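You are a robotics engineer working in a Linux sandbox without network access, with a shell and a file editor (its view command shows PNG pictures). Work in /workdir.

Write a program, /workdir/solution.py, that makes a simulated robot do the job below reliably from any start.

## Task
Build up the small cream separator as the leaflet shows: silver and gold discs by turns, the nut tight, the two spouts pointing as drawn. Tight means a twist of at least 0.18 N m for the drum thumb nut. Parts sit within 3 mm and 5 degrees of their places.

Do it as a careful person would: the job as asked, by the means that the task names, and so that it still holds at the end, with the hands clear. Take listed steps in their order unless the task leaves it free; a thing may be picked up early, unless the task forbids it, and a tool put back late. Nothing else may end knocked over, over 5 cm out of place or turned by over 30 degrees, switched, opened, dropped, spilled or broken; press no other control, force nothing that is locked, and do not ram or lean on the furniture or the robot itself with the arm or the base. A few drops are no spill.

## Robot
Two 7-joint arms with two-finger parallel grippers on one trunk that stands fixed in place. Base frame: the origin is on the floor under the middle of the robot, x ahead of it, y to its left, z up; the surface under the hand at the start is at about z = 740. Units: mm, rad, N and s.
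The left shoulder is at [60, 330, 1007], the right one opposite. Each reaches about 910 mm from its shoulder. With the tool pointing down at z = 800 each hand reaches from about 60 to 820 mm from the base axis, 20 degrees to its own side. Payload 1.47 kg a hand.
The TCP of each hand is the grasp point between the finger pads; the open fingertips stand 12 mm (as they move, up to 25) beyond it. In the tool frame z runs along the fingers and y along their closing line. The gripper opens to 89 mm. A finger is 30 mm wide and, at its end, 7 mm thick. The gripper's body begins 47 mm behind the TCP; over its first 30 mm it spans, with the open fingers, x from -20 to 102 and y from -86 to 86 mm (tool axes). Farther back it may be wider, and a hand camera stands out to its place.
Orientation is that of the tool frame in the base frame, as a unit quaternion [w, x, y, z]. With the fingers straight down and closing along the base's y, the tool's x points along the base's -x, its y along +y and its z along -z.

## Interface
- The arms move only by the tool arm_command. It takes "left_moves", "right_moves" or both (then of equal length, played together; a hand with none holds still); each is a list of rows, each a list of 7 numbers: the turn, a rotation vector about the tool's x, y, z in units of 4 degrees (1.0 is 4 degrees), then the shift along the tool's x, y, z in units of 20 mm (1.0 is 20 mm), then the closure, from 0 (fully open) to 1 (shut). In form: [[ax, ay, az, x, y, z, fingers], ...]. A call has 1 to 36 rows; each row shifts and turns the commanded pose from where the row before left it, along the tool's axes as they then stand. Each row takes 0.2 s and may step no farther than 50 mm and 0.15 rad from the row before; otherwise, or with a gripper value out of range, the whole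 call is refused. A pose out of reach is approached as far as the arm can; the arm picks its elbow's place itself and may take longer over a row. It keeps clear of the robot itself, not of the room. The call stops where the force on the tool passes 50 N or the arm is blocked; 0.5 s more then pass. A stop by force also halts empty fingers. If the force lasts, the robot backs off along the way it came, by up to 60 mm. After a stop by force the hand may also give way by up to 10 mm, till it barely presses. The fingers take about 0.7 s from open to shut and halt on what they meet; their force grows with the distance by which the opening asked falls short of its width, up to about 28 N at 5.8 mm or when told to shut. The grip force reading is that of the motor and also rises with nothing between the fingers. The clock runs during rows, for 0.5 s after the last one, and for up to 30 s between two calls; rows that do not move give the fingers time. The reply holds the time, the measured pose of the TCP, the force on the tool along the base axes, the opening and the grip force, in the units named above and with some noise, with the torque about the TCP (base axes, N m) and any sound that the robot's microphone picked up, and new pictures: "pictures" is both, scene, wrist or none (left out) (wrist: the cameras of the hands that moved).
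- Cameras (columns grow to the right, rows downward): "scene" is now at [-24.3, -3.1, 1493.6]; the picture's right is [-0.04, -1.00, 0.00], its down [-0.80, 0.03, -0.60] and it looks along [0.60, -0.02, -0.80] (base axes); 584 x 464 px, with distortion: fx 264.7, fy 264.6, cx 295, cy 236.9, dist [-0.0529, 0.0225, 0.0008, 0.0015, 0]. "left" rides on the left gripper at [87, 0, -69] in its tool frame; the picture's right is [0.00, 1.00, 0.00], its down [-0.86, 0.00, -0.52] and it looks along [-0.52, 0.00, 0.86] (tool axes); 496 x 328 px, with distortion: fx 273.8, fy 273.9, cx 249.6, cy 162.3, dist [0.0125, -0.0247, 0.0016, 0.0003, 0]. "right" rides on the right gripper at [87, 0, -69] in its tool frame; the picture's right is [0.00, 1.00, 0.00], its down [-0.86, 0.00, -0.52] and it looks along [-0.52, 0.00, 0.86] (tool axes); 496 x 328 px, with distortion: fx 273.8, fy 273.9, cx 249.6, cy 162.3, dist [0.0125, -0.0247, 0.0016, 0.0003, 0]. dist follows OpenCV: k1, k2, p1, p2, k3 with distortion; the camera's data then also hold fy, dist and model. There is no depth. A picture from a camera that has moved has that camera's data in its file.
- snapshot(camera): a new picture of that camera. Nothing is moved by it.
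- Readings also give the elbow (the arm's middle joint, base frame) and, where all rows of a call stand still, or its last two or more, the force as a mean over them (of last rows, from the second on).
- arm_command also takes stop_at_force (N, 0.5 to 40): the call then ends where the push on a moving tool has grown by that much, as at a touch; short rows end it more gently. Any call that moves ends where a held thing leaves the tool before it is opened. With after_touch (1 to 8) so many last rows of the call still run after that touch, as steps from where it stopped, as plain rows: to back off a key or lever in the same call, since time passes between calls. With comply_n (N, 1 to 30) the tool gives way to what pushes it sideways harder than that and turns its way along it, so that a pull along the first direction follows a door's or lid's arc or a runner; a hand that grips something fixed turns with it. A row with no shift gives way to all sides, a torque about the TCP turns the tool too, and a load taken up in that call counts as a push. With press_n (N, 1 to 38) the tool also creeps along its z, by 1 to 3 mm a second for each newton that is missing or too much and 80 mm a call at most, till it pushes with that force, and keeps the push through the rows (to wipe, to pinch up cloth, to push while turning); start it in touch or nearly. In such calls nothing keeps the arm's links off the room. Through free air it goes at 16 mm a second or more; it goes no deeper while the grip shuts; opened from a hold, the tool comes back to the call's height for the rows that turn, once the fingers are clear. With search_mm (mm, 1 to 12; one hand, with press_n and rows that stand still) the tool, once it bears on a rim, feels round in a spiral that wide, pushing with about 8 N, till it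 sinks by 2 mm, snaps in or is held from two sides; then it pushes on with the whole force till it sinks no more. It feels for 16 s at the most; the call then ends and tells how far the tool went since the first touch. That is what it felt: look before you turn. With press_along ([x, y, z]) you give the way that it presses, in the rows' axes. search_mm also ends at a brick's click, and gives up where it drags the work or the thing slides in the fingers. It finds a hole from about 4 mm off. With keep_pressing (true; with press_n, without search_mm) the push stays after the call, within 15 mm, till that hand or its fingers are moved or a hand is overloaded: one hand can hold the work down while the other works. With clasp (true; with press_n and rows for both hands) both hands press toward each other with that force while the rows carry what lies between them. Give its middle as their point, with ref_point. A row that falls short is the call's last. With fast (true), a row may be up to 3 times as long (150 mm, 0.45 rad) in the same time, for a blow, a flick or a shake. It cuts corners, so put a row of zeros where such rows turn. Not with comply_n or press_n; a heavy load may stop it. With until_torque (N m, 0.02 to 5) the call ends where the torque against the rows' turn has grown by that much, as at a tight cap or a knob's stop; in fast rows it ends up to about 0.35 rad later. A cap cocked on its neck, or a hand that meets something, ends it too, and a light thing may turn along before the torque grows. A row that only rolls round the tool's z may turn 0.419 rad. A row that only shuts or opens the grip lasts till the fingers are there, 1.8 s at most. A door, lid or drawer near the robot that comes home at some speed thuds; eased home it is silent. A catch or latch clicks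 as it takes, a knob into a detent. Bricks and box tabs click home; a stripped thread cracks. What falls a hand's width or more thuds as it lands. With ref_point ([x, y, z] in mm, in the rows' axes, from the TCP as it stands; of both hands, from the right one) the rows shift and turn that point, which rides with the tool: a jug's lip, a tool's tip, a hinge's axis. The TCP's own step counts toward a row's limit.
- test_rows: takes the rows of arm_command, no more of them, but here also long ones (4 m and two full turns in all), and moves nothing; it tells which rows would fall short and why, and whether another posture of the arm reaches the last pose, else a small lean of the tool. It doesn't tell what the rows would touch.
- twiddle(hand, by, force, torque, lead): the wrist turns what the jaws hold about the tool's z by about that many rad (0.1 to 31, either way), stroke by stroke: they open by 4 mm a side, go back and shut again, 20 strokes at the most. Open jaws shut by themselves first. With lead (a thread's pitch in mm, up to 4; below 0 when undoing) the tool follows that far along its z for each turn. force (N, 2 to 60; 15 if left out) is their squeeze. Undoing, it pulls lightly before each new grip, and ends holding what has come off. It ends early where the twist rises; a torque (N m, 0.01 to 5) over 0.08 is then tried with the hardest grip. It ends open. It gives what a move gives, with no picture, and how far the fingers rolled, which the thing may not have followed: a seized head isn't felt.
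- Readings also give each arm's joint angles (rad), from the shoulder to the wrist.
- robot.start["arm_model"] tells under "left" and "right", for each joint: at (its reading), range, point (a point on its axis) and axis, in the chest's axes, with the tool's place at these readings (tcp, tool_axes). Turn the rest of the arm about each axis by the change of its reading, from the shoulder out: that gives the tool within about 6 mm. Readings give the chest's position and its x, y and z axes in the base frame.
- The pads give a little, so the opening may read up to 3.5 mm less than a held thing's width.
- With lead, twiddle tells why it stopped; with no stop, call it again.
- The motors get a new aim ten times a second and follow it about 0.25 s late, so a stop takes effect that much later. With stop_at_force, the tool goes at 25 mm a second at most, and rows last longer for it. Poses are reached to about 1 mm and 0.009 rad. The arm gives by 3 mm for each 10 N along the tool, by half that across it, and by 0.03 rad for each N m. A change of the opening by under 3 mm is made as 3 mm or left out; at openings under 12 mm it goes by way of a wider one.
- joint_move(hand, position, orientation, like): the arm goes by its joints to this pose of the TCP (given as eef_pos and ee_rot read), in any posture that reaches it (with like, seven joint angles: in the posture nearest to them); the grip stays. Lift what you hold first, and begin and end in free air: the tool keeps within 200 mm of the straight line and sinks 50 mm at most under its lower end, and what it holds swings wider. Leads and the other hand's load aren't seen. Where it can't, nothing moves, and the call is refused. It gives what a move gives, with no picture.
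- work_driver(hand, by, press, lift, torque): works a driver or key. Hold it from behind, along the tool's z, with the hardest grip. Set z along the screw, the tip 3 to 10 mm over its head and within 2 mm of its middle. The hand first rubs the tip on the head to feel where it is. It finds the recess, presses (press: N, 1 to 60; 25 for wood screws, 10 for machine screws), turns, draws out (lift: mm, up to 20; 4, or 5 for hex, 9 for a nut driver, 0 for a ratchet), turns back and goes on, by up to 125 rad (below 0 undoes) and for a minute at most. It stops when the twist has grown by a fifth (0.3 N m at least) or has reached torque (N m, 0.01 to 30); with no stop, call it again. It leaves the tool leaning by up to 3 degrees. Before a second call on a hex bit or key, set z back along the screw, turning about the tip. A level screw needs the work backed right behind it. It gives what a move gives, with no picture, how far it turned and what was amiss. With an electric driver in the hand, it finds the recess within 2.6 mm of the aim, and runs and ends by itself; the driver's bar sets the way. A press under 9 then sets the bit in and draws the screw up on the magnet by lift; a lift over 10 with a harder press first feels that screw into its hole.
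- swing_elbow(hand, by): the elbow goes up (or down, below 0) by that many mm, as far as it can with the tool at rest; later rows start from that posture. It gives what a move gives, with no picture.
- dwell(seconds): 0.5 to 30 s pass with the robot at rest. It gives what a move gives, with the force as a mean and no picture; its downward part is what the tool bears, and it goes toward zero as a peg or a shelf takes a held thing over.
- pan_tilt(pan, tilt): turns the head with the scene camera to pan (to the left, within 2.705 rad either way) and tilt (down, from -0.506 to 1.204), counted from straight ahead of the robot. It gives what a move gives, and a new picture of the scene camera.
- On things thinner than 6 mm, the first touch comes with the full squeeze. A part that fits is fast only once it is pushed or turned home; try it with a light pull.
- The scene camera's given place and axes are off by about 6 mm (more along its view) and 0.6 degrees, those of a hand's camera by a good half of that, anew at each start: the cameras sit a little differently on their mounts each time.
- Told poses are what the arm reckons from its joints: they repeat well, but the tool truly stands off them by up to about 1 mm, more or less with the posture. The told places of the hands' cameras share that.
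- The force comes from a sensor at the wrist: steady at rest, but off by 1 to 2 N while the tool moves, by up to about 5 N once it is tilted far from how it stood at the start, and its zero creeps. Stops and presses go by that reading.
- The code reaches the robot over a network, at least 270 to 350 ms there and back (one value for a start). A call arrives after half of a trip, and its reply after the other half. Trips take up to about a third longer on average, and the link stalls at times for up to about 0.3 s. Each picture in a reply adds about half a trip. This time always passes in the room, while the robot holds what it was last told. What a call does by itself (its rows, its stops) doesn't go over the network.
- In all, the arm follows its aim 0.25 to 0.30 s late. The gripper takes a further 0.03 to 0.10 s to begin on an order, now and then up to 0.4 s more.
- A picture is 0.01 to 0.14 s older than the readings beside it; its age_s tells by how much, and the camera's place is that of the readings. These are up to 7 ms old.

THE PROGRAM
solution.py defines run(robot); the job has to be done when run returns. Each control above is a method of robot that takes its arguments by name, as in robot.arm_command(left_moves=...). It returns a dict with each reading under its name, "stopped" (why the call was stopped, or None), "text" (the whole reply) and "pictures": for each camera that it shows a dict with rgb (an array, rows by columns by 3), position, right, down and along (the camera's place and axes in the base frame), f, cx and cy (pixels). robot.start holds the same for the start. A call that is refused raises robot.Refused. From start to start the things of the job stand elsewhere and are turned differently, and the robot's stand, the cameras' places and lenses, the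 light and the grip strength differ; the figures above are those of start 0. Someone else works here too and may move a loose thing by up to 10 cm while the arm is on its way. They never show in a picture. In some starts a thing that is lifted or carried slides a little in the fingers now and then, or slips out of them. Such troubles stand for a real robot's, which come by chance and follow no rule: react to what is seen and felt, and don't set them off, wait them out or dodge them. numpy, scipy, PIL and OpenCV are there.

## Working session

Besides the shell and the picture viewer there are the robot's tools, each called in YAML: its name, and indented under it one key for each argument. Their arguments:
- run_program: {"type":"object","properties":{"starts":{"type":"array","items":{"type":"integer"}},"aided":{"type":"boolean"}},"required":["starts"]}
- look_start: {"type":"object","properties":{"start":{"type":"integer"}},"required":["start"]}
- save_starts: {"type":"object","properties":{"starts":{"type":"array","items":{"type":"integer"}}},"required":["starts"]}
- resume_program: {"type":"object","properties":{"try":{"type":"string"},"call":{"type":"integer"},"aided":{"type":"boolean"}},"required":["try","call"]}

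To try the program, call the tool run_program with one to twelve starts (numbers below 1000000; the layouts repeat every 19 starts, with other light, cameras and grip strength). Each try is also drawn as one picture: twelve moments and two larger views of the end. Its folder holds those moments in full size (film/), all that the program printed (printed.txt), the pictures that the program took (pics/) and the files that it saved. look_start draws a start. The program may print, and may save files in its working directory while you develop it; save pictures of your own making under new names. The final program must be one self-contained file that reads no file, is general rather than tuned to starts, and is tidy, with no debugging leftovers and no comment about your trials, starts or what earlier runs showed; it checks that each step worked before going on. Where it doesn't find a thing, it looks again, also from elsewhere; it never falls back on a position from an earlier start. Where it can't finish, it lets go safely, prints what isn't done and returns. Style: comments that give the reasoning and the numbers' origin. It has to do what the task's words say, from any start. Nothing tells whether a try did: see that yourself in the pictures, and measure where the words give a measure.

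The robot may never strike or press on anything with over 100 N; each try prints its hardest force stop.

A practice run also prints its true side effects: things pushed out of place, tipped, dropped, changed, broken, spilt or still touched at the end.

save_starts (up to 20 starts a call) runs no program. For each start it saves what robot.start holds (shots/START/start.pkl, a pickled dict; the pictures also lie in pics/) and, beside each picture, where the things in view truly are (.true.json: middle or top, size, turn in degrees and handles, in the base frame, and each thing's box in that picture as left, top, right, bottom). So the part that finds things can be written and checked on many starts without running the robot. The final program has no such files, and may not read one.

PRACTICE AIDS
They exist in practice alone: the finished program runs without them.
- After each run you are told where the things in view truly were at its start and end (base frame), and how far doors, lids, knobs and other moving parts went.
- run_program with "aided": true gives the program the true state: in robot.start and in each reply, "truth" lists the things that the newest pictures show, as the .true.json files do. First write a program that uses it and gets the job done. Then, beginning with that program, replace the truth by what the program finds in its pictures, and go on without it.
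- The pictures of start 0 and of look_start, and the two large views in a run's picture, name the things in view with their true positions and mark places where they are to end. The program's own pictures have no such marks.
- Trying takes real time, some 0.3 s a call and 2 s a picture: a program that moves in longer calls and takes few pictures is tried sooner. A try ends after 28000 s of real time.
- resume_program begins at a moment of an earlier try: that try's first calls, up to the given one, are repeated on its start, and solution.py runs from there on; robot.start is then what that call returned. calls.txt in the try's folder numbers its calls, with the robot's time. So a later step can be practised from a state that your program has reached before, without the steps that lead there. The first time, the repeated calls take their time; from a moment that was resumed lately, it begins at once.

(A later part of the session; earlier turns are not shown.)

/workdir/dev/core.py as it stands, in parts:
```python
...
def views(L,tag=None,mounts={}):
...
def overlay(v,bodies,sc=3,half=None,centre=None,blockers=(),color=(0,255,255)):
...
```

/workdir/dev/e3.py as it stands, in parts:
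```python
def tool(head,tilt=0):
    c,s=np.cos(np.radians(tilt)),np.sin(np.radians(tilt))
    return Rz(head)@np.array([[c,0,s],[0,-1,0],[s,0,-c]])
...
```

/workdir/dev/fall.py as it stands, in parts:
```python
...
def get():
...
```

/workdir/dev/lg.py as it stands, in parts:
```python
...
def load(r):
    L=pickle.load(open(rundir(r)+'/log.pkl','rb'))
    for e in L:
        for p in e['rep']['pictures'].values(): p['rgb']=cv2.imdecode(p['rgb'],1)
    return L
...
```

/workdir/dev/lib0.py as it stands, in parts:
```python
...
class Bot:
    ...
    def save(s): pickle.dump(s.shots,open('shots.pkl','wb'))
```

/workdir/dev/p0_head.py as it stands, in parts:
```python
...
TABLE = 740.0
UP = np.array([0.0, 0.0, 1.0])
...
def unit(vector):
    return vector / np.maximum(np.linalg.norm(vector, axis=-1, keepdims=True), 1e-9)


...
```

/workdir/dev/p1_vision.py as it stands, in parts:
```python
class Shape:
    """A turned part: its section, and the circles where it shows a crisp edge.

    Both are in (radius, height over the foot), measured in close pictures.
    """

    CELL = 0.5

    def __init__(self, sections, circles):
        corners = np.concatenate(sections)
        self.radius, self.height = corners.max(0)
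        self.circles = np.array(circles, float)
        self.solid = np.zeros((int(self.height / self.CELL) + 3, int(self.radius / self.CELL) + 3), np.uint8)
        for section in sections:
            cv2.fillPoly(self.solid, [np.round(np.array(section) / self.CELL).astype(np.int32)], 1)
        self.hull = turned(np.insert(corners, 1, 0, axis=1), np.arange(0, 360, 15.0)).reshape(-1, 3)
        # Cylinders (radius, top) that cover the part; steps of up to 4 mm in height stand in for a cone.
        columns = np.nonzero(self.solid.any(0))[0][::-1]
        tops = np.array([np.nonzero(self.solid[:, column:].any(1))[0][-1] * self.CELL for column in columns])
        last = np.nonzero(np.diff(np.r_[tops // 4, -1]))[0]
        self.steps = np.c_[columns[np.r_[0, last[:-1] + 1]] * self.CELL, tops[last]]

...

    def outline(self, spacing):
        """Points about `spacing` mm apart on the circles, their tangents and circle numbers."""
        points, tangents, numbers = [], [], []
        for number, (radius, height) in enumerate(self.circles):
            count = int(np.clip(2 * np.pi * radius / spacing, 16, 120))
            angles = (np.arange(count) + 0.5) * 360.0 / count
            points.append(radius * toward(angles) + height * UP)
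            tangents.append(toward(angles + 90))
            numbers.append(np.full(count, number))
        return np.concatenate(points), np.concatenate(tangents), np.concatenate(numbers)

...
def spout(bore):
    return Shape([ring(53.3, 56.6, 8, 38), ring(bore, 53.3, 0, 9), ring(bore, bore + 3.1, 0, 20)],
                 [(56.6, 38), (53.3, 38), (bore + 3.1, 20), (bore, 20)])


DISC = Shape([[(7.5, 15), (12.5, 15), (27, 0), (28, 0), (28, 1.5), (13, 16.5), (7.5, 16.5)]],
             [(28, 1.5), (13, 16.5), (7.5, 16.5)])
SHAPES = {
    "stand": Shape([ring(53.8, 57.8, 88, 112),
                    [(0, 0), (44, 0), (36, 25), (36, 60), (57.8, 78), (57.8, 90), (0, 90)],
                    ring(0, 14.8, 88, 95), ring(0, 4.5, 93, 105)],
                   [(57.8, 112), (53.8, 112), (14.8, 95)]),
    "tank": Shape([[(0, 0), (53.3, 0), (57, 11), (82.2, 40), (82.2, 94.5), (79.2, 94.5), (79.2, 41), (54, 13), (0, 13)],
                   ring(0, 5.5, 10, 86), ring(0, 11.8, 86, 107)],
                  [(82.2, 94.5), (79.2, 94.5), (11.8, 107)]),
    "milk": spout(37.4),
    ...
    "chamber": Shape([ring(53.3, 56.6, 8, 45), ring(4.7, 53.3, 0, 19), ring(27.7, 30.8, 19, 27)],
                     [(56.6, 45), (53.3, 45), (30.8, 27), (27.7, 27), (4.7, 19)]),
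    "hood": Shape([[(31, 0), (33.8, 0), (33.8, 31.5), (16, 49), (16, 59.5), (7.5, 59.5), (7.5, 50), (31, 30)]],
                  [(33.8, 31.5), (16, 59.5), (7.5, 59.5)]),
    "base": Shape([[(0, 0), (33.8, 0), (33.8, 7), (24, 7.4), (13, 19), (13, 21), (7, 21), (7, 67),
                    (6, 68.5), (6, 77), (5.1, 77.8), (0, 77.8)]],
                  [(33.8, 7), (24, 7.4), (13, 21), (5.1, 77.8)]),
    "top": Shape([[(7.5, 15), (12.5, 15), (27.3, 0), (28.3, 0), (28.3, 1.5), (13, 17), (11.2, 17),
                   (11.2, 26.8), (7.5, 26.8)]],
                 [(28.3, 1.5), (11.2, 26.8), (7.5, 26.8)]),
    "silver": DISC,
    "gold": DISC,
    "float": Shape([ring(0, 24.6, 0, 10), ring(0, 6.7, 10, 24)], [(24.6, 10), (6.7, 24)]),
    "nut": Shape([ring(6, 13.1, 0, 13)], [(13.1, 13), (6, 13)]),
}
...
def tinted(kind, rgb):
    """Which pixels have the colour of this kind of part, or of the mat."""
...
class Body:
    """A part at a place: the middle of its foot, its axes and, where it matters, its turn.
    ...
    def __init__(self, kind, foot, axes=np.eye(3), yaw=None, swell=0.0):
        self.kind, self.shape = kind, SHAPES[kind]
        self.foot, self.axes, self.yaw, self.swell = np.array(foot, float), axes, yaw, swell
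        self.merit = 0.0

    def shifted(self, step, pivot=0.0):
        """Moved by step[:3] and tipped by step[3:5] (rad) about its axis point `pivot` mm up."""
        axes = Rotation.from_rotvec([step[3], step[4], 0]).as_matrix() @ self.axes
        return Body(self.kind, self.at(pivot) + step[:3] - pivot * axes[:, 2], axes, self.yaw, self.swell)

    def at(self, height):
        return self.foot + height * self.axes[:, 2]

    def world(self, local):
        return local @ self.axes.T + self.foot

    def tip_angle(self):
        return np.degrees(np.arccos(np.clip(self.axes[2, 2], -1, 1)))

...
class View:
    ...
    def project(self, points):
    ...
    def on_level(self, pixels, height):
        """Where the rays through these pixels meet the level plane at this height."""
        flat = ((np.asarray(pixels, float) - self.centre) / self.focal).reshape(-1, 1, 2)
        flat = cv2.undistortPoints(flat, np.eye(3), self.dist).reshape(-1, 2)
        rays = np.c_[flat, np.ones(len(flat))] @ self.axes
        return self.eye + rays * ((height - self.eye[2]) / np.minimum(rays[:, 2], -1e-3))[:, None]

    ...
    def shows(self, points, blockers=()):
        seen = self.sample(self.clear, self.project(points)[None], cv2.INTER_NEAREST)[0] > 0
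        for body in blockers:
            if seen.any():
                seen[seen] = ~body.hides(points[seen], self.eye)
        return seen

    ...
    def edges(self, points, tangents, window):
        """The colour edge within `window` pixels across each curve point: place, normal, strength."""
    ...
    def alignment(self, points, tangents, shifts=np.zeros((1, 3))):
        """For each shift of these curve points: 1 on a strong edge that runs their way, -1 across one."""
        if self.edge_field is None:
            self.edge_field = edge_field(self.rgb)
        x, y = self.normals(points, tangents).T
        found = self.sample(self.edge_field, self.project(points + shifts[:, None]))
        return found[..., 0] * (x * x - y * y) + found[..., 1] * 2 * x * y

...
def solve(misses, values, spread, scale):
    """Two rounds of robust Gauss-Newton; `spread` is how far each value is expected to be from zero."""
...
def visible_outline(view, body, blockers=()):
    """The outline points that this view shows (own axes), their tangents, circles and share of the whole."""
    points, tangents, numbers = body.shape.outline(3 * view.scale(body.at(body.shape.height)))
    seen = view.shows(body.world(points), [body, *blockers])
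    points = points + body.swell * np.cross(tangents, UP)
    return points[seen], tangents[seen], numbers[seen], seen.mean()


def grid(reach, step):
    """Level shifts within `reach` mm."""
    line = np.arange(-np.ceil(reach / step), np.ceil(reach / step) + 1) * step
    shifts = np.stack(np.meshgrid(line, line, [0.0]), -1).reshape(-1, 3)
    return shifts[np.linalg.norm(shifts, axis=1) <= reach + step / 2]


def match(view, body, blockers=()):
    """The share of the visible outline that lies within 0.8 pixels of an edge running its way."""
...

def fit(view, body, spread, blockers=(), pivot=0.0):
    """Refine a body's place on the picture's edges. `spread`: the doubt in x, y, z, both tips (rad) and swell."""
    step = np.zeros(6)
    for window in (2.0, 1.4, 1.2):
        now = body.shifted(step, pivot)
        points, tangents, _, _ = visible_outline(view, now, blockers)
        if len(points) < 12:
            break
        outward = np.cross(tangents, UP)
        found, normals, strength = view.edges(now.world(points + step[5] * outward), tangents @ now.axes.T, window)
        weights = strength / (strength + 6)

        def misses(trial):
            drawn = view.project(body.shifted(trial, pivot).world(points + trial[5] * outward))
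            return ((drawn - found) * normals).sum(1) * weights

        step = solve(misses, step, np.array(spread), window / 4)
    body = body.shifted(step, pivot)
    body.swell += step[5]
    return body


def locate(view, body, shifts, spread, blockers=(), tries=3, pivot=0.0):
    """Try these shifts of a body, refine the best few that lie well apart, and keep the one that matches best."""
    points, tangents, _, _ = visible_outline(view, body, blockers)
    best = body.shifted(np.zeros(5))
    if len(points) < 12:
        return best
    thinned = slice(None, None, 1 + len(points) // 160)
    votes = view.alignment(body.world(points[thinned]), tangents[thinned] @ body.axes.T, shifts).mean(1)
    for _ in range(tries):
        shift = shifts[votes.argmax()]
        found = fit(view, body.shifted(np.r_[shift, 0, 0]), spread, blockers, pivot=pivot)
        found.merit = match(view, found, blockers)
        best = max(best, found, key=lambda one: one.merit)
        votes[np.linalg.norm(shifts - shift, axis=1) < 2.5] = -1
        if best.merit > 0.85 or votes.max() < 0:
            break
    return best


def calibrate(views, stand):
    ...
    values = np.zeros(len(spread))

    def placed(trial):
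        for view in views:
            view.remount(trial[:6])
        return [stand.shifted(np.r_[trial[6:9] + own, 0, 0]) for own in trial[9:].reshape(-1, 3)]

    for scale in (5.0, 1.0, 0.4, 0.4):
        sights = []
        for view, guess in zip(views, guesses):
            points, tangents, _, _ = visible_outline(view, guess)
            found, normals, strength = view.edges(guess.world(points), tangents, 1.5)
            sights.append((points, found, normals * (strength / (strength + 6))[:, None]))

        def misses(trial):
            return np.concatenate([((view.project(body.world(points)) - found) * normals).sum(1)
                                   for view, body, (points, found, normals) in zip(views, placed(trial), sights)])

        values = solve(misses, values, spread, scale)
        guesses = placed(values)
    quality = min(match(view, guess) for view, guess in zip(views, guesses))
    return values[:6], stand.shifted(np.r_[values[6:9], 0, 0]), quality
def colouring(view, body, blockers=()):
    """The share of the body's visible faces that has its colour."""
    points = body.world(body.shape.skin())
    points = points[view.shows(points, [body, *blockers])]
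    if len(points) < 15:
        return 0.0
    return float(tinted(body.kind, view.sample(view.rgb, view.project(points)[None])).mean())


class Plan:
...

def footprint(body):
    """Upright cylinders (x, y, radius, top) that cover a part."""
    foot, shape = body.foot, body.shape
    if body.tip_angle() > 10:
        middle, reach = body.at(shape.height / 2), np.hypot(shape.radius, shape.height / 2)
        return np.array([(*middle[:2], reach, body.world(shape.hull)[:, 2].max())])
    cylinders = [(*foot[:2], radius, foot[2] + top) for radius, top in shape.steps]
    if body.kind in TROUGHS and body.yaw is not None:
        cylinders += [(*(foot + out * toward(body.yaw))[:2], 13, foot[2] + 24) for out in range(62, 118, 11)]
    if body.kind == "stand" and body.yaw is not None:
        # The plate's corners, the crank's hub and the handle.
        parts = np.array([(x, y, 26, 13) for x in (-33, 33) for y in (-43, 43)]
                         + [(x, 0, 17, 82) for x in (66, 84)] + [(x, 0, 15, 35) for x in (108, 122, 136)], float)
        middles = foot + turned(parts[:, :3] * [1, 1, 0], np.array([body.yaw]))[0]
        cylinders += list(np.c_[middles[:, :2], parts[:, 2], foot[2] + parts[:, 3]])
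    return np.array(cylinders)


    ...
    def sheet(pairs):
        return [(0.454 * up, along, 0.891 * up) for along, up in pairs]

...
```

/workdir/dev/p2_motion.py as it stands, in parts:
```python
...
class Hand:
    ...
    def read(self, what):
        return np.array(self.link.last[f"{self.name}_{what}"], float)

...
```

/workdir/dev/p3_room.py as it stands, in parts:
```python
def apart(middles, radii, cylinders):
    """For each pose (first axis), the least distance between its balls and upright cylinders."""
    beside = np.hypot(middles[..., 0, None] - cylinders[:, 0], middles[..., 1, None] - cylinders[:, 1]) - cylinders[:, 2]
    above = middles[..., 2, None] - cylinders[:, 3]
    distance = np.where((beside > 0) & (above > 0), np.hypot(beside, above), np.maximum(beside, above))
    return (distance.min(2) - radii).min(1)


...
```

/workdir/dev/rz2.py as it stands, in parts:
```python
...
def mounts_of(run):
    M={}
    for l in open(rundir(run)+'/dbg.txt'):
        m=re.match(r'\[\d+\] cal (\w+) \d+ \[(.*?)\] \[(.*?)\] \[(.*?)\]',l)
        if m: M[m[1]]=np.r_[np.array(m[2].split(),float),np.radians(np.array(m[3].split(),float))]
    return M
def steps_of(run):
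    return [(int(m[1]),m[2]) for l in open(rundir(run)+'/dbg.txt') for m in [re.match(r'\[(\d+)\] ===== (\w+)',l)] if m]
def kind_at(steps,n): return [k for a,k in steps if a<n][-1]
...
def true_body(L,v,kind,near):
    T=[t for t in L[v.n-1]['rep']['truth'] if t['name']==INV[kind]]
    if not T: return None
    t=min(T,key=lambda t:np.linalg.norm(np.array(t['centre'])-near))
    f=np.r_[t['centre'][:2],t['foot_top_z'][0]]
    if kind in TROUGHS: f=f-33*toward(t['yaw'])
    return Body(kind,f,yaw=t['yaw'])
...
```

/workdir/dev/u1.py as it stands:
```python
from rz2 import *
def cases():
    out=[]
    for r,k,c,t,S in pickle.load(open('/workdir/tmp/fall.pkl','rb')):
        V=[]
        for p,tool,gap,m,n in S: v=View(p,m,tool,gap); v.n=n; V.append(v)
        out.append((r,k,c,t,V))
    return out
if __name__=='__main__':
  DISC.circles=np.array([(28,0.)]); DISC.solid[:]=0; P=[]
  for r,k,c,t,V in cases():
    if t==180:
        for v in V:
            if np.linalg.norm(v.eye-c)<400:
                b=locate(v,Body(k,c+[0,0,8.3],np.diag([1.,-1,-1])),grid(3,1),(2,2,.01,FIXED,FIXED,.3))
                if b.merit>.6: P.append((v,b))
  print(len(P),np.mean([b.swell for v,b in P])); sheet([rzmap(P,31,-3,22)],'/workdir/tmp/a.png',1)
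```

```bash
cd /workdir/dev; cat > h1.py <<'E'
from rz2 import *
ims=[];lab=[]
for run,kinds in (('14:29',['hood','base','silver','top','nut','float','chamber']),('14:27',['hood'])):
    L=load(run); M=mounts_of(run); S=steps_of(run); done=set()
    for v in views(L,'lift',M):
        k=kind_at(S,v.n)
        if k in kinds and k not in done:
            done.add(k); b=true_body(L,v,k,v.tool[:3]); sh=b.shape; old=sh.circles
            sh.circles=np.vstack([old,[(sh.circles[0][0],0)]])
            im=overlay(v,[b],2); sh.circles=old
            ims.append(im[216:,200:800]); lab.append(f'{k} {v.tool[4]:.0f}')
sheet(ims,'/workdir/tmp/a.png',3,lab)
E
python3 h1.py; python3 - <<'E'
import pickle,numpy as np
s=pickle.load(open('/workdir/shots/0/start.pkl','rb')); m=s['arm_model']['right']
np.set_printoptions(precision=2,suppress=True)
for k in m: print(k,np.array(m[k]).tolist())
E
```

```text
at [0.74107, -0.22585, -0.06842, 1.89647, -0.01518, 1.47079, -2.46632]
range [[-3.05433, 3.05433], [-2.02458, 2.05949], [-3.05433, 3.05433], [-0.05236, 3.15905], [-3.05433, 3.05433], [-1.65806, 3.10669], [-3.05433, 3.05433]]
point [[60.0, -330.0, 0.0], [60.0, -330.0, 0.0], [11.6, -374.3, 285.6], [51.7, -342.5, 297.3], [324.4, -125.4, 340.1], [324.4, -125.4, 340.1], [383.6, -77.9, 243.0]]
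axis [[0.0, 0.0, 1.0], [-0.675, 0.7378, 0.0], [-0.1652, -0.1511, 0.9746], [-0.6242, 0.7811, 0.0153], [0.7763, 0.6224, -0.1002], [-0.6255, 0.7802, 0.0002], [-0.0005, -0.0001, -1.0]]
slides [False, False, False, False, False, False, False]
tcp [383.6, -77.9, 93.2]
tool_axes [[-1.0, -0.0006, 0.0005], [-0.0006, 1.0, -0.0001], [-0.0005, -0.0001, -1.0]]
```

View /workdir/tmp/a.png

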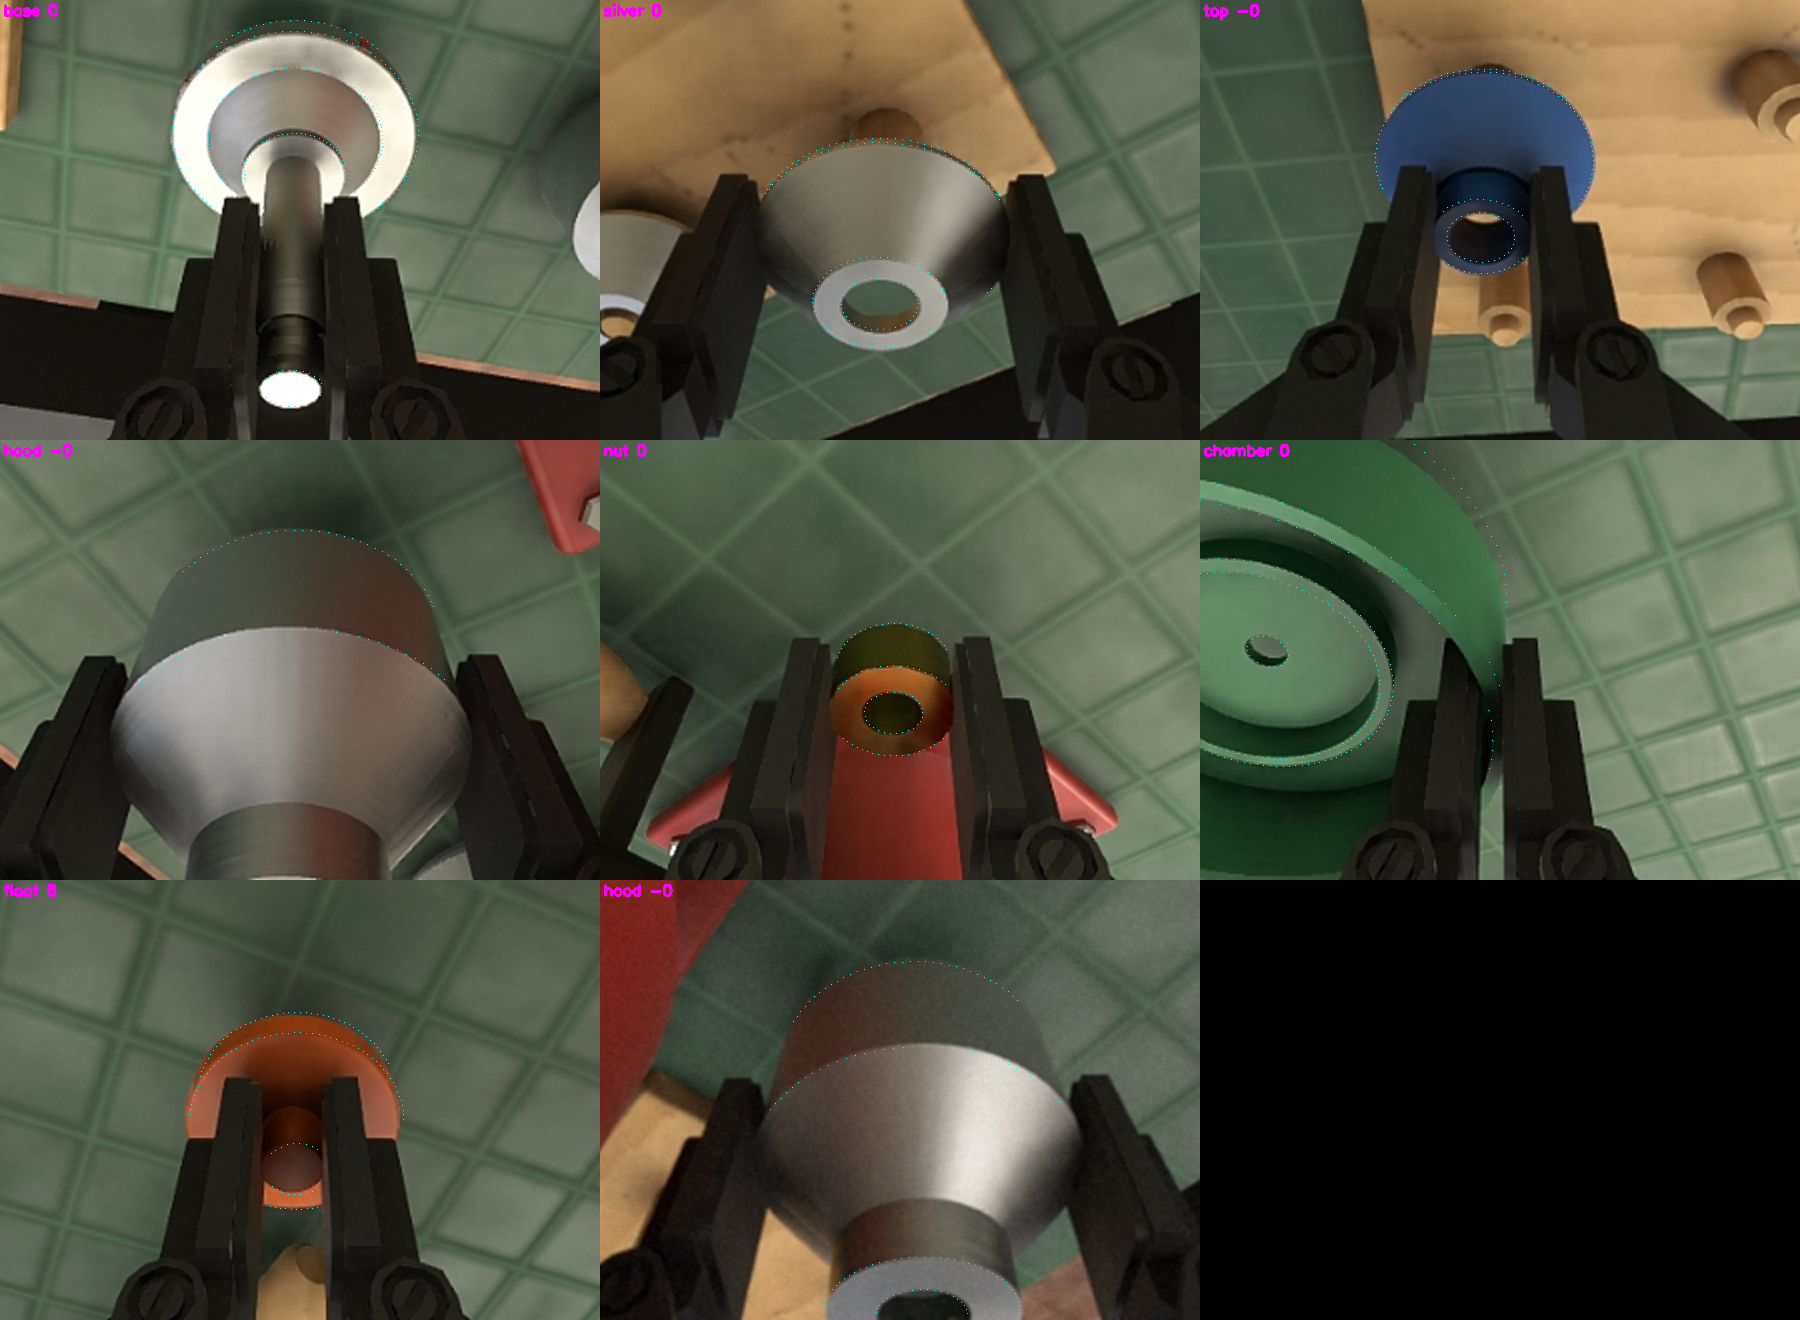

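```bash
cd /workdir/dev; mkdir -p bak; cp p[0-9]_*.py bak/; python3 - <<'E'
s=open('p1_vision.py').read()
def rep(a,b,n=1):
    global s
    assert s.count(a)>=1,a
    s=s.replace(a,b) if n==0 else s.replace(a,b,n)
rep('''    Both are in (radius, height over the foot), measured in close pictures.
''','''    All are in (radius, height over the foot), measured in close pictures. The
    `lower` circles show well only from close by, from the side or from below.
''')
rep("def __init__(self, sections, circles):","def __init__(self, sections, circles, lower=()):")
rep("        self.circles = np.array(circles, float)\n","        self.circles, self.lower = list(circles), list(lower)\n")
rep('''    def outline(self, spacing):
        """Points about `spacing` mm apart on the circles, their tangents and circle numbers."""''','''    def outline(self, spacing, whole):
        """Points about `spacing` mm apart on the circles, their tangents and circle numbers."""''')
rep("enumerate(self.circles):\n            count","enumerate(self.circles + self.lower * whole):\n            count")
rep("[(56.6, 38), (53.3, 38), (bore + 3.1, 20), (bore, 20)])","[(56.6, 38), (53.3, 38), (bore + 3.1, 20), (bore, 20)], [(56.6, 8), (bore, 0)])")
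rep("[(28, 1.5), (13, 16.5), (7.5, 16.5)])","[(28, 1.5), (13, 16.5), (7.5, 16.5)], [(13, 11.5), (8, 13)])")
rep("[(82.2, 94.5), (79.2, 94.5), (11.8, 107)]),","[(82.2, 94.5), (79.2, 94.5), (11.8, 107)], [(53.3, 0)]),")
rep("(27.7, 27), (4.7, 19)]),","(27.7, 27), (4.7, 19)], [(56.6, 8), (4.7, 0)]),")
rep("[(33.8, 31.5), (16, 59.5), (7.5, 59.5)]),","[(33.8, 31.5), (16, 59.5), (7.5, 59.5)], [(33.8, 0), (31, 0), (16, 49)]),")
rep("(13, 21), (5.1, 77.8)]),","(13, 21), (5.1, 77.8)], [(33.8, 0)]),")
rep("[(28.3, 1.5), (11.2, 26.8), (7.5, 26.8)]),","[(28.3, 1.5), (11.2, 26.8), (7.5, 26.8)], [(13, 11.5), (8, 13)]),")
rep("[(24.6, 10), (6.7, 24)]),","[(24.6, 10), (6.7, 24)], [(24.6, 0)]),")
rep("[(13.1, 13), (6, 13)]),","[(13.1, 13), (6, 13)], [(13.1, 0), (6, 0)]),")
rep('''        """Moved by step[:3] and tipped by step[3:5] (rad) about its axis point `pivot` mm up."""
        axes = Rotation.from_rotvec([step[3], step[4], 0]).as_matrix() @ self.axes
''','''        """Moved by step[:3], and tipped by step[3:5] (rad, own x and y) about its axis point `pivot` mm up."""
        axes = self.axes @ Rotation.from_rotvec([step[3], step[4], 0]).as_matrix()
''')
rep('''    def world(self, local):''','''    def middle(self):
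        return self.at(self.shape.height / 2)

    def lowest(self):
        return self.world(self.shape.hull)[:, 2].min()

    def world(self, local):''')
rep('''    points, tangents, numbers = body.shape.outline(3 * view.scale(body.at(body.shape.height)))
    seen = view.shows(body.world(points), [body, *blockers])
    points = points + body.swell * np.cross(tangents, UP)
    return points[seen], tangents[seen], numbers[seen], seen.mean()
''','''    sight = view.eye - body.foot
    whole = bool(np.linalg.norm(sight) < 165 or unit(sight) @ body.axes[:, 2] < 0.55)
    points, tangents, numbers = body.shape.outline(3 * view.scale(body.at(body.shape.height)), whole)
    seen = view.shows(body.world(points), [body, *blockers])
    points = points + body.swell * np.cross(tangents, UP)
    return points[seen], tangents[seen], numbers[seen], seen.sum() / (numbers < len(body.shape.circles)).sum()
''')
old=s[s.index("def fit(view, body, spread"):s.index("def locate(")]
rep(old,'''def sighted(view, body, window, blockers=()):
    """The visible outline points, their outward directions, the edges found near them and their weighted normals."""
    points, tangents, _, _ = visible_outline(view, body, blockers)
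    if len(points) < 12:
        return None
    found, normals, strength = view.edges(body.world(points), tangents @ body.axes.T, window)
    return points, np.cross(tangents, UP), found, normals * (strength / (strength + 6))[:, None]


def fit(views, body, spread, blockers=(), pivot=0.0, windows=(2.0, 1.4, 1.2)):
    """Refine a body's place on the pictures' edges. `spread`: the doubt in x, y, z, both tips (rad) and swell."""
    def placed(step):
        moved = body.shifted(step, pivot)
        moved.swell += step[5]
        return moved

    step = np.zeros(6)
    for window in windows:
        sights = [(view, *sight) for view in views if (sight := sighted(view, placed(step), window, blockers))]

        def misses(trial, swell=step[5]):
            moved = placed(trial)
            return np.concatenate([((view.project(moved.world(points + (trial[5] - swell) * outward)) - found)
                                    * normals).sum(1) for view, points, outward, found, normals in sights])

        if sights:
            step = solve(misses, step, np.array(spread), window / 4)
    return placed(step)


''')
rep("found = fit(view, body.shifted","found = fit([view], body.shifted")
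rep('''        sights = []
        for view, guess in zip(views, guesses):
            points, tangents, _, _ = visible_outline(view, guess)
            found, normals, strength = view.edges(guess.world(points), tangents, 1.5)
            sights.append((points, found, normals * (strength / (strength + 6))[:, None]))
''','''        sights = [sighted(view, guess, 1.5) for view, guess in zip(views, guesses)]
        if None in sights:
            break
''')
rep("for view, body, (points, found, normals) in zip(views, placed(trial), sights)","for view, body, (points, _, found, normals) in zip(views, placed(trial), sights)")
rep("    points = points[view.shows(points, [body, *blockers])]\n    if len(points) < 15:","    points = points[view.shows(points, [body, *blockers] if body.tip_angle() < 20 else blockers)]\n    if len(points) < 15:")
rep('''def footprint(body):''','''def attitudes(count):
    """Axes for a part: upright, upside down, and spread evenly in between along a golden-angle spiral."""
    tips = np.arccos(np.linspace(1, -1, count))
    return Rotation.from_euler("ZY", np.c_[2.4 * np.arange(count), tips]).as_matrix()


def strays(view, kind, known):
    """Points at which the picture shows a patch of this kind's colour and size that no known body explains."""
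    shape, mask = SHAPES[kind], (tinted(kind, view.rgb) * view.clear).astype(np.float32)
    level = TABLE + min(shape.radius, shape.height) / 2
    for body in known:
        if (body.middle() - view.eye) @ view.axes[2] > 100:
            cv2.fillConvexPoly(mask, cv2.convexHull(np.round(view.project(body.world(body.shape.hull))).astype(np.int32)), 0)
    size = shape.radius / view.scale(view.on_level(view.centre, level)[0])
    patches = cv2.GaussianBlur(mask, (0, 0), 0.5 * size) - 0.8 * cv2.GaussianBlur(mask, (0, 0), 1.2 * size)
    peaks = (patches == ndimage.maximum_filter(patches, int(1.5 * size))) & (patches > 0.17)
    if not peaks.any():
        return []
    return view.on_level(np.argwhere(peaks)[np.argsort(-patches[peaks]), ::-1], level)


def tumbled(view, kind, point, blockers):
    """The likeliest attitudes and places of a part that lies anyhow near this point. They are tried 8 degrees apart."""
    shape, scale, voted = SHAPES[kind], view.scale(point), []
    shifts, ray = grid(0.45 * shape.radius + 4, 1.5 * scale), unit(view.eye - point)
    for axes in attitudes(650):
        body = Body(kind, point - shape.height / 2 * axes[:, 2], axes)
        body.foot += (TABLE + 3 - body.lowest()) / ray[2] * ray
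        points, tangents, _, _ = visible_outline(view, body)
        if len(points) > 20:
            thinned = slice(None, None, 1 + len(points) // 90)
            votes = view.alignment(body.world(points[thinned]), tangents[thinned] @ axes.T, shifts).mean(1)
            body.foot += shifts[votes.argmax()]
            voted.append((votes.max(), body))
    found = []
    for _, body in sorted(voted, key=lambda pair: -pair[0]):
        if len(found) < 8 and all(body.axes[:, 2] @ other.axes[:, 2] < 0.95 for other in found):
            found.append(body)
    return [judged([view], body, blockers) for body in found]


def judged(views, body, blockers):
    """The body fitted to these pictures in any attitude, with its merit by edges and colour."""
    body = fit(views, body, (2, 2, 2, 0.08, 0.08, 0.1), blockers, body.shape.height / 2, (3.0, 2.0, 1.4, 1.2))
    body.merit = np.mean([match(view, body, blockers) * min(1.0, colouring(view, body, blockers) / 0.6) for view in views])
    return body


def triangulate(views, kind, point, blockers):
    """A part that lies anyhow near this point: each picture's guesses slide along its sight to suit the others."""
    found = []
    for view in views:
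        for guess in sorted(tumbled(view, kind, point, blockers), key=lambda body: -body.merit)[:4]:
            shifts, votes = np.arange(-25.0, 50)[:, None] * unit(view.eye - guess.middle()), 0
            for other in views:
                points, tangents, _, _ = visible_outline(other, guess, blockers)
                if len(points) > 12:
                    votes = votes + other.alignment(guess.world(points), tangents @ guess.axes.T, shifts).mean(1)
            found.append(judged(views, guess.shifted(np.r_[shifts[np.argmax(votes)], 0, 0]), blockers))
        best = max(found, key=lambda body: body.merit, default=None)
        if best and best.merit > 0.35:
            point = best.middle()
    return best


def footprint(body):''')
rep("        middle, reach = body.at(shape.height / 2), np.hypot(shape.radius, shape.height / 2)\n        return np.array([(*middle[:2], reach, body.world(shape.hull)[:, 2].max())])",
"        hull, middle = body.world(shape.hull), body.middle()[:2]\n        return np.array([(*middle, np.linalg.norm(hull[:, :2] - middle, axis=1).max(), hull[:, 2].max())])")
open('p1_vision.py','w').write(s)
E
grep -n "fit(" p[2-5]*.py; cat fall.py; cat > u2.py <<'E'
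from u1 import *
import time
C=cases()
for run in ('14:27','14:30'):
    L=load(run); V=views(L,'search',mounts_of(run))[:14]; t=[t for x in L[-30:] for t in x['rep'].get('truth',[]) if t['name']=='drum hood'][-1]
    C.append((run,'hood',np.array(t['centre']),t['tilt'],V))
if __name__=='__main__':
  for i,(r,k,c,t,V) in enumerate(C):
    o=[]
    for v in V:
        p=v.project(c[None])[0]
        if not(20<p[0]<476 and 20<p[1]<308 and v.shows(c[None])[0] and (c-v.eye)@v.axes[2]>100): continue
        P=strays(v,k,[]); d=[np.linalg.norm(v.project(q[None])[0]-p)*v.scale(c) for q in P]
        o.append(f"{np.linalg.norm(v.eye-c):.0f}:{np.argmin(d)}/{len(P)}@{min(d):.0f}" if d else '-')
    print(i,r,k,c,t,' '.join(o[:8]))
E
python3 u2.py
```

```text
from rz2 import *
CASES=[('13:0','silver',(528,187,748)),('13:0','silver',(440,197,760)),('13:2','silver',(439,-50,748)),('13:2','silver',(466,32,760)),('13:2','silver',(616,-177,859)),('13:2','top',(559,40,769)),
('13:2','hood',(591,-133,893)),('13:4','hood',(384,-232,769)),('13:4','gold',(456,24,760)),('13:8','gold',(575,4,748)),('13:8','top',(566,154,760)),('13:15','gold',(451,150,760)),('13:15','top',(586,110,754)),('13:15','milk',(417,-111,785)),('12:8','gold',(619,-9,748)),('13:17','silver',(542,53,750))]
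def get():
    out=[]; C={}
    for run,k,c in CASES:
        if run not in C: L=load(run); C={run:(L,views(L,None,mounts_of(run)))}
        L,V=C[run]; c=np.array(c,float); S=[]
        for v in V:
            T=[t for t in L[v.n-1]['rep'].get('truth',[]) if t['name']==INV[k] and np.linalg.norm(t['centre']-c)<9]
            if T and v.cam!='scene' and v.shows(c+np.array([[0,0,0],[30,0,0],[-30,0,0],[0,30,0],[0,-30,0]])).all(): S.append(v); t=T[0]
        if S: out.append((run,k,np.array(t['centre']),t['tilt'],S[:14]))
    return out
if __name__=='__main__':
    D=get(); ims=[]
    pickle.dump([(r,k,c,t,[(v.picture,v.tool,v.gap,mounts_of(r)[v.cam],v.n) for v in S]) for r,k,c,t,S in D],open('/workdir/tmp/fall.pkl','wb'))
    for run,k,c,t,S in D:
        v=min(S,key=lambda v:np.linalg.norm(v.eye-c)); h=int(60/v.scale(c))
        ims.append(cv2.resize(cv2.getRectSubPix(v.rgb.astype(np.uint8),(2*h,2*h),tuple(map(float,v.project(c[None])[0]))),(230,230),interpolation=cv2.INTER_CUBIC))
    sheet(ims,'/workdir/tmp/a.png',6,[f'{k} {t} n{len(S)}' for r,k,c,t,S in D])
0 13:0 silver [528. 187. 748.] 180 358:0/6@2 186:0/3@6 355:1/6@1 187:0/2@6 364:1/10@4 386:2/11@13 432:1/14@13 375:1/10@9
1 13:0 silver [440. 197. 760.] 174 342:0/11@2 175:0/6@6 342:1/10@2 176:0/6@6 403:0/8@10 322:0/7@10 358:0/6@6 392:1/15@20
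2 13:2 silver [431. -52. 748.] 180 404:1/9@6 367:2/14@8 461:2/16@15 371:4/14@5 178:4/8@3 132:1/3@6 130:1/2@5
3 13:2 silver [469.  37. 760.] 0 177:0/8@6 343:0/12@4 178:0/8@7 127:0/2@6 401:2/15@8 215:0/5@7 374:0/11@10 364:0/9@10
4 13:2 silver [ 616. -183.  858.] 104 215:3/15@8 233:0/17@11 200:2/19@17 249:3/9@3 230:3/16@7 248:0/16@11 215:4/18@16 266:2/11@9
5 13:2 top [559.  40. 769.] 124 359:0/1@4 361:0/1@6 386:0/1@4 361:0/1@7 446:0/1@12 378:0/1@8 362:0/1@7 380:0/1@6
6 13:2 hood [ 591. -133.  893.] 38 204:11/12@13 194:1/13@19 211:4/13@17 212:2/8@10 212:2/13@15 212:1/11@13 261:0/15@23
7 13:4 hood [ 379. -230.  769.] 121 411:1/11@14 379:0/10@12 368:0/10@17 359:0/10@12 381:0/10@11 358:0/12@12 379:0/10@15 416:0/6@9
8 13:4 gold [456.  24. 760.] 0 335:0/3@3 172:0/4@17 382:0/5@12 384:0/6@12 358:0/8@8 379:5/10@24 395:4/10@26 386:7/13@25
9 13:8 gold [575.   4. 748.] 0 324:0/2@12 359:0/1@224 352:0/2@5 347:0/1@5 315:0/5@9 302:0/3@10 329:0/2@12 317:0/1@8
10 13:8 top [566. 154. 760.] 15 344:0/1@8 343:0/1@7 409:0/1@9 214:0/1@7 337:0/1@6 337:0/1@6 337:0/1@6 409:0/1@9
11 13:15 gold [451. 150. 760.] 180 385:0/1@8 331:0/5@21 368:0/4@8 382:0/5@8 351:0/2@7 391:0/1@8 398:0/4@9 349:0/5@20
12 13:15 top [586. 110. 754.] 0 344:0/1@9 - 348:0/1@4 202:0/1@9 232:0/1@11 212:0/1@13 373:0/1@11 362:0/1@7
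13 13:15 milk [ 417. -111.  785.] 90 334:0/4@15 336:1/3@15 355:1/3@8 330:1/5@24 331:1/6@18 346:0/5@31 342:0/5@38 344:0/8@35
14 12:8 gold [619.  -9. 748.] 180 290:0/2@17 307:0/2@18 344:0/1@171 360:0/7@4 368:0/5@13 360:0/3@4 366:0/4@12 362:0/2@5
15 13:17 silver [542.  53. 750.] 0 333:8/9@63 293:6/10@17 339:3/9@59 347:3/10@7 368:1/10@10 316:7/8@63 304:6/7@64 334:3/9@57
16 14:27 hood [624.   2. 770.] 122 373:0/8@1 349:0/8@8 375:0/9@8 349:0/13@7 374:0/7@8 351:0/10@7
17 14:30 hood [636.  31. 770.] 122 360:0/8@4 360:0/7@4 386:0/12@11 362:0/8@7 384:0/9@10 332:0/9@7
```

```bash
cd /workdir/dev; cat > u3.py <<'E'
from u2 import *
ims=[];lab=[]
for i in map(int,sys.argv[2:]):
    r,k,c,t,V=C[i]; W=[]
    for v in V:
        p=v.project(c[None])[0]
        if 50<p[0]<446 and 50<p[1]<260 and v.shows(c[None])[0] and (c-v.eye)@v.axes[2]>160: W.append(v)
    v=W[0]; P=strays(v,k,[]); p=v.project(c[None])[0]; q=min(P,key=lambda q:np.linalg.norm(v.project(q[None])[0]-p))
    t0=time.time(); G=sorted(tumbled(v,k,q,[]),key=lambda b:-b.merit); t1=time.time()-t0
    wrong=[max(b.merit for b in tumbled(v,k,w,[]) or [Body(k,c)]) for w in P[:3] if np.linalg.norm(w-q)>40]
    ch=[v]
    for _ in range(2): ch.append(max(W,key=lambda w:min(np.linalg.norm(unit(w.eye-c)-unit(u.eye-c)) for u in ch)))
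    b=triangulate(ch,k,G[0].middle(),[])
    print(i,k,t,f'{t1:.1f}s',[f'{g.tip_angle():.0f}:{g.merit:.2f}' for g in G[:3]],'false',np.round(wrong,2),'=> tilt',round(b.tip_angle()),'err',np.round(b.middle()-c),'m',round(b.merit,2),'low',round(b.lowest()-740,1),flush=True)
    h=60/v.scale(c); ims.append(cv2.resize(overlay(v,[b],4,h,c),(240,240),interpolation=cv2.INTER_AREA)); lab.append(i)
sheet(ims,f'/workdir/tmp/{sys.argv[1]}.png',9,lab)
E
(python3 u3.py b 0 1 2 3 4 5 6 7 8 > /tmp/d1.txt 2>&1 & python3 u3.py c 9 10 11 12 13 14 15 16 17 > /tmp/d2.txt 2>&1; wait); cat /tmp/d1.txt /tmp/d2.txt; python3 -c "
from PIL import Image; import numpy as np
Image.fromarray(np.vstack([np.array(Image.open(f'/workdir/tmp/{c}.png')) for c in 'bc'])).save('/workdir/tmp/a.png')"
```

```text
0 silver 180 2.1s ['177:0.93', '12:0.87', '173:0.86'] false [0.86 0.65] => tilt 180 err [-1.  0.  1.] m 0.88 low 0.9
1 silver 174 1.6s ['170:0.90', '6:0.77', '14:0.72'] false [0.68 0.89] => tilt 174 err [-0. -0.  1.] m 0.78 low 11.6
2 silver 180 1.8s ['180:0.87', '163:0.78', '156:0.74'] false [0.59 0.99] => tilt 180 err [8. 2. 4.] m 0.67 low 3.7
3 silver 0 6.4s ['0:0.97', '23:0.59', '22:0.59'] false [0.62 0.52] => tilt 0 err [-3. -5.  2.] m 0.91 low 13.6
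4 silver 104 2.0s ['119:0.67', '70:0.67', '121:0.61'] false [0.93 0.98 0.69] => tilt 83 err [-41.  -1. -81.] m 0.34 low 8.5
5 top 124 1.8s ['55:0.81', '118:0.74', '139:0.65'] false [] => tilt 124 err [-1. -0.  1.] m 0.8 low 12.8
6 hood 38 2.2s ['50:0.50', '129:0.47', '159:0.45'] false [0.67 0.38 0.71] => tilt 69 err [-108.  -13. -116.] m 0.42 low -5.4
7 hood 121 2.5s ['124:0.77', '44:0.56', '99:0.51'] false [0.6  0.46] => tilt 122 err [ 1.  0. -0.] m 0.8 low -0.9
8 gold 0 2.0s ['0:0.99', '179:0.94', '169:0.67'] false [0.42 0.64] => tilt 0 err [ 1.  1. -1.] m 0.74 low 10.6
9 gold 0 2.4s ['0:0.99', '145:0.71', '129:0.59'] false [0.75] => tilt 1 err [ 0. -0.  0.] m 0.85 low -0.5
10 top 15 2.3s ['16:0.82', '143:0.48', '3:0.47'] false [] => tilt 15 err [-1. -0. -0.] m 0.82 low -0.3
11 gold 180 2.1s ['178:0.80', '91:0.65', '45:0.59'] false [] => tilt 179 err [-1. -0.  1.] m 0.81 low 12.7
12 top 0 2.8s ['1:0.86', '141:0.59', '96:0.55'] false [] => tilt 0 err [-1. -0. -0.] m 0.94 low 0.1
13 milk 90 6.0s ['90:0.92', '87:0.62', '100:0.50'] false [0.37 0.51] => tilt 90 err [21. 21. 11.] m 0.64 low -1.0
14 gold 180 2.7s ['15:0.82', '169:0.78', '175:0.77'] false [0.72] => tilt 177 err [1. 1. 2.] m 0.51 low 1.2
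15 silver 0 2.4s ['99:0.60', '93:0.58', '104:0.48'] false [0.48 0.66 0.35] => tilt 120 err [  26. -100.   60.] m 0.23 low 48.9
16 hood 122 2.6s ['123:0.69', '76:0.50', '101:0.49'] false [0.6  0.77] => tilt 122 err [-0. -1. -1.] m 0.52 low -1.0
17 hood 122 2.7s ['95:0.56', '152:0.45', '15:0.44'] false [0.53 0.76] => tilt 122 err [-0.  1. -1.] m 0.71 low -0.5
```

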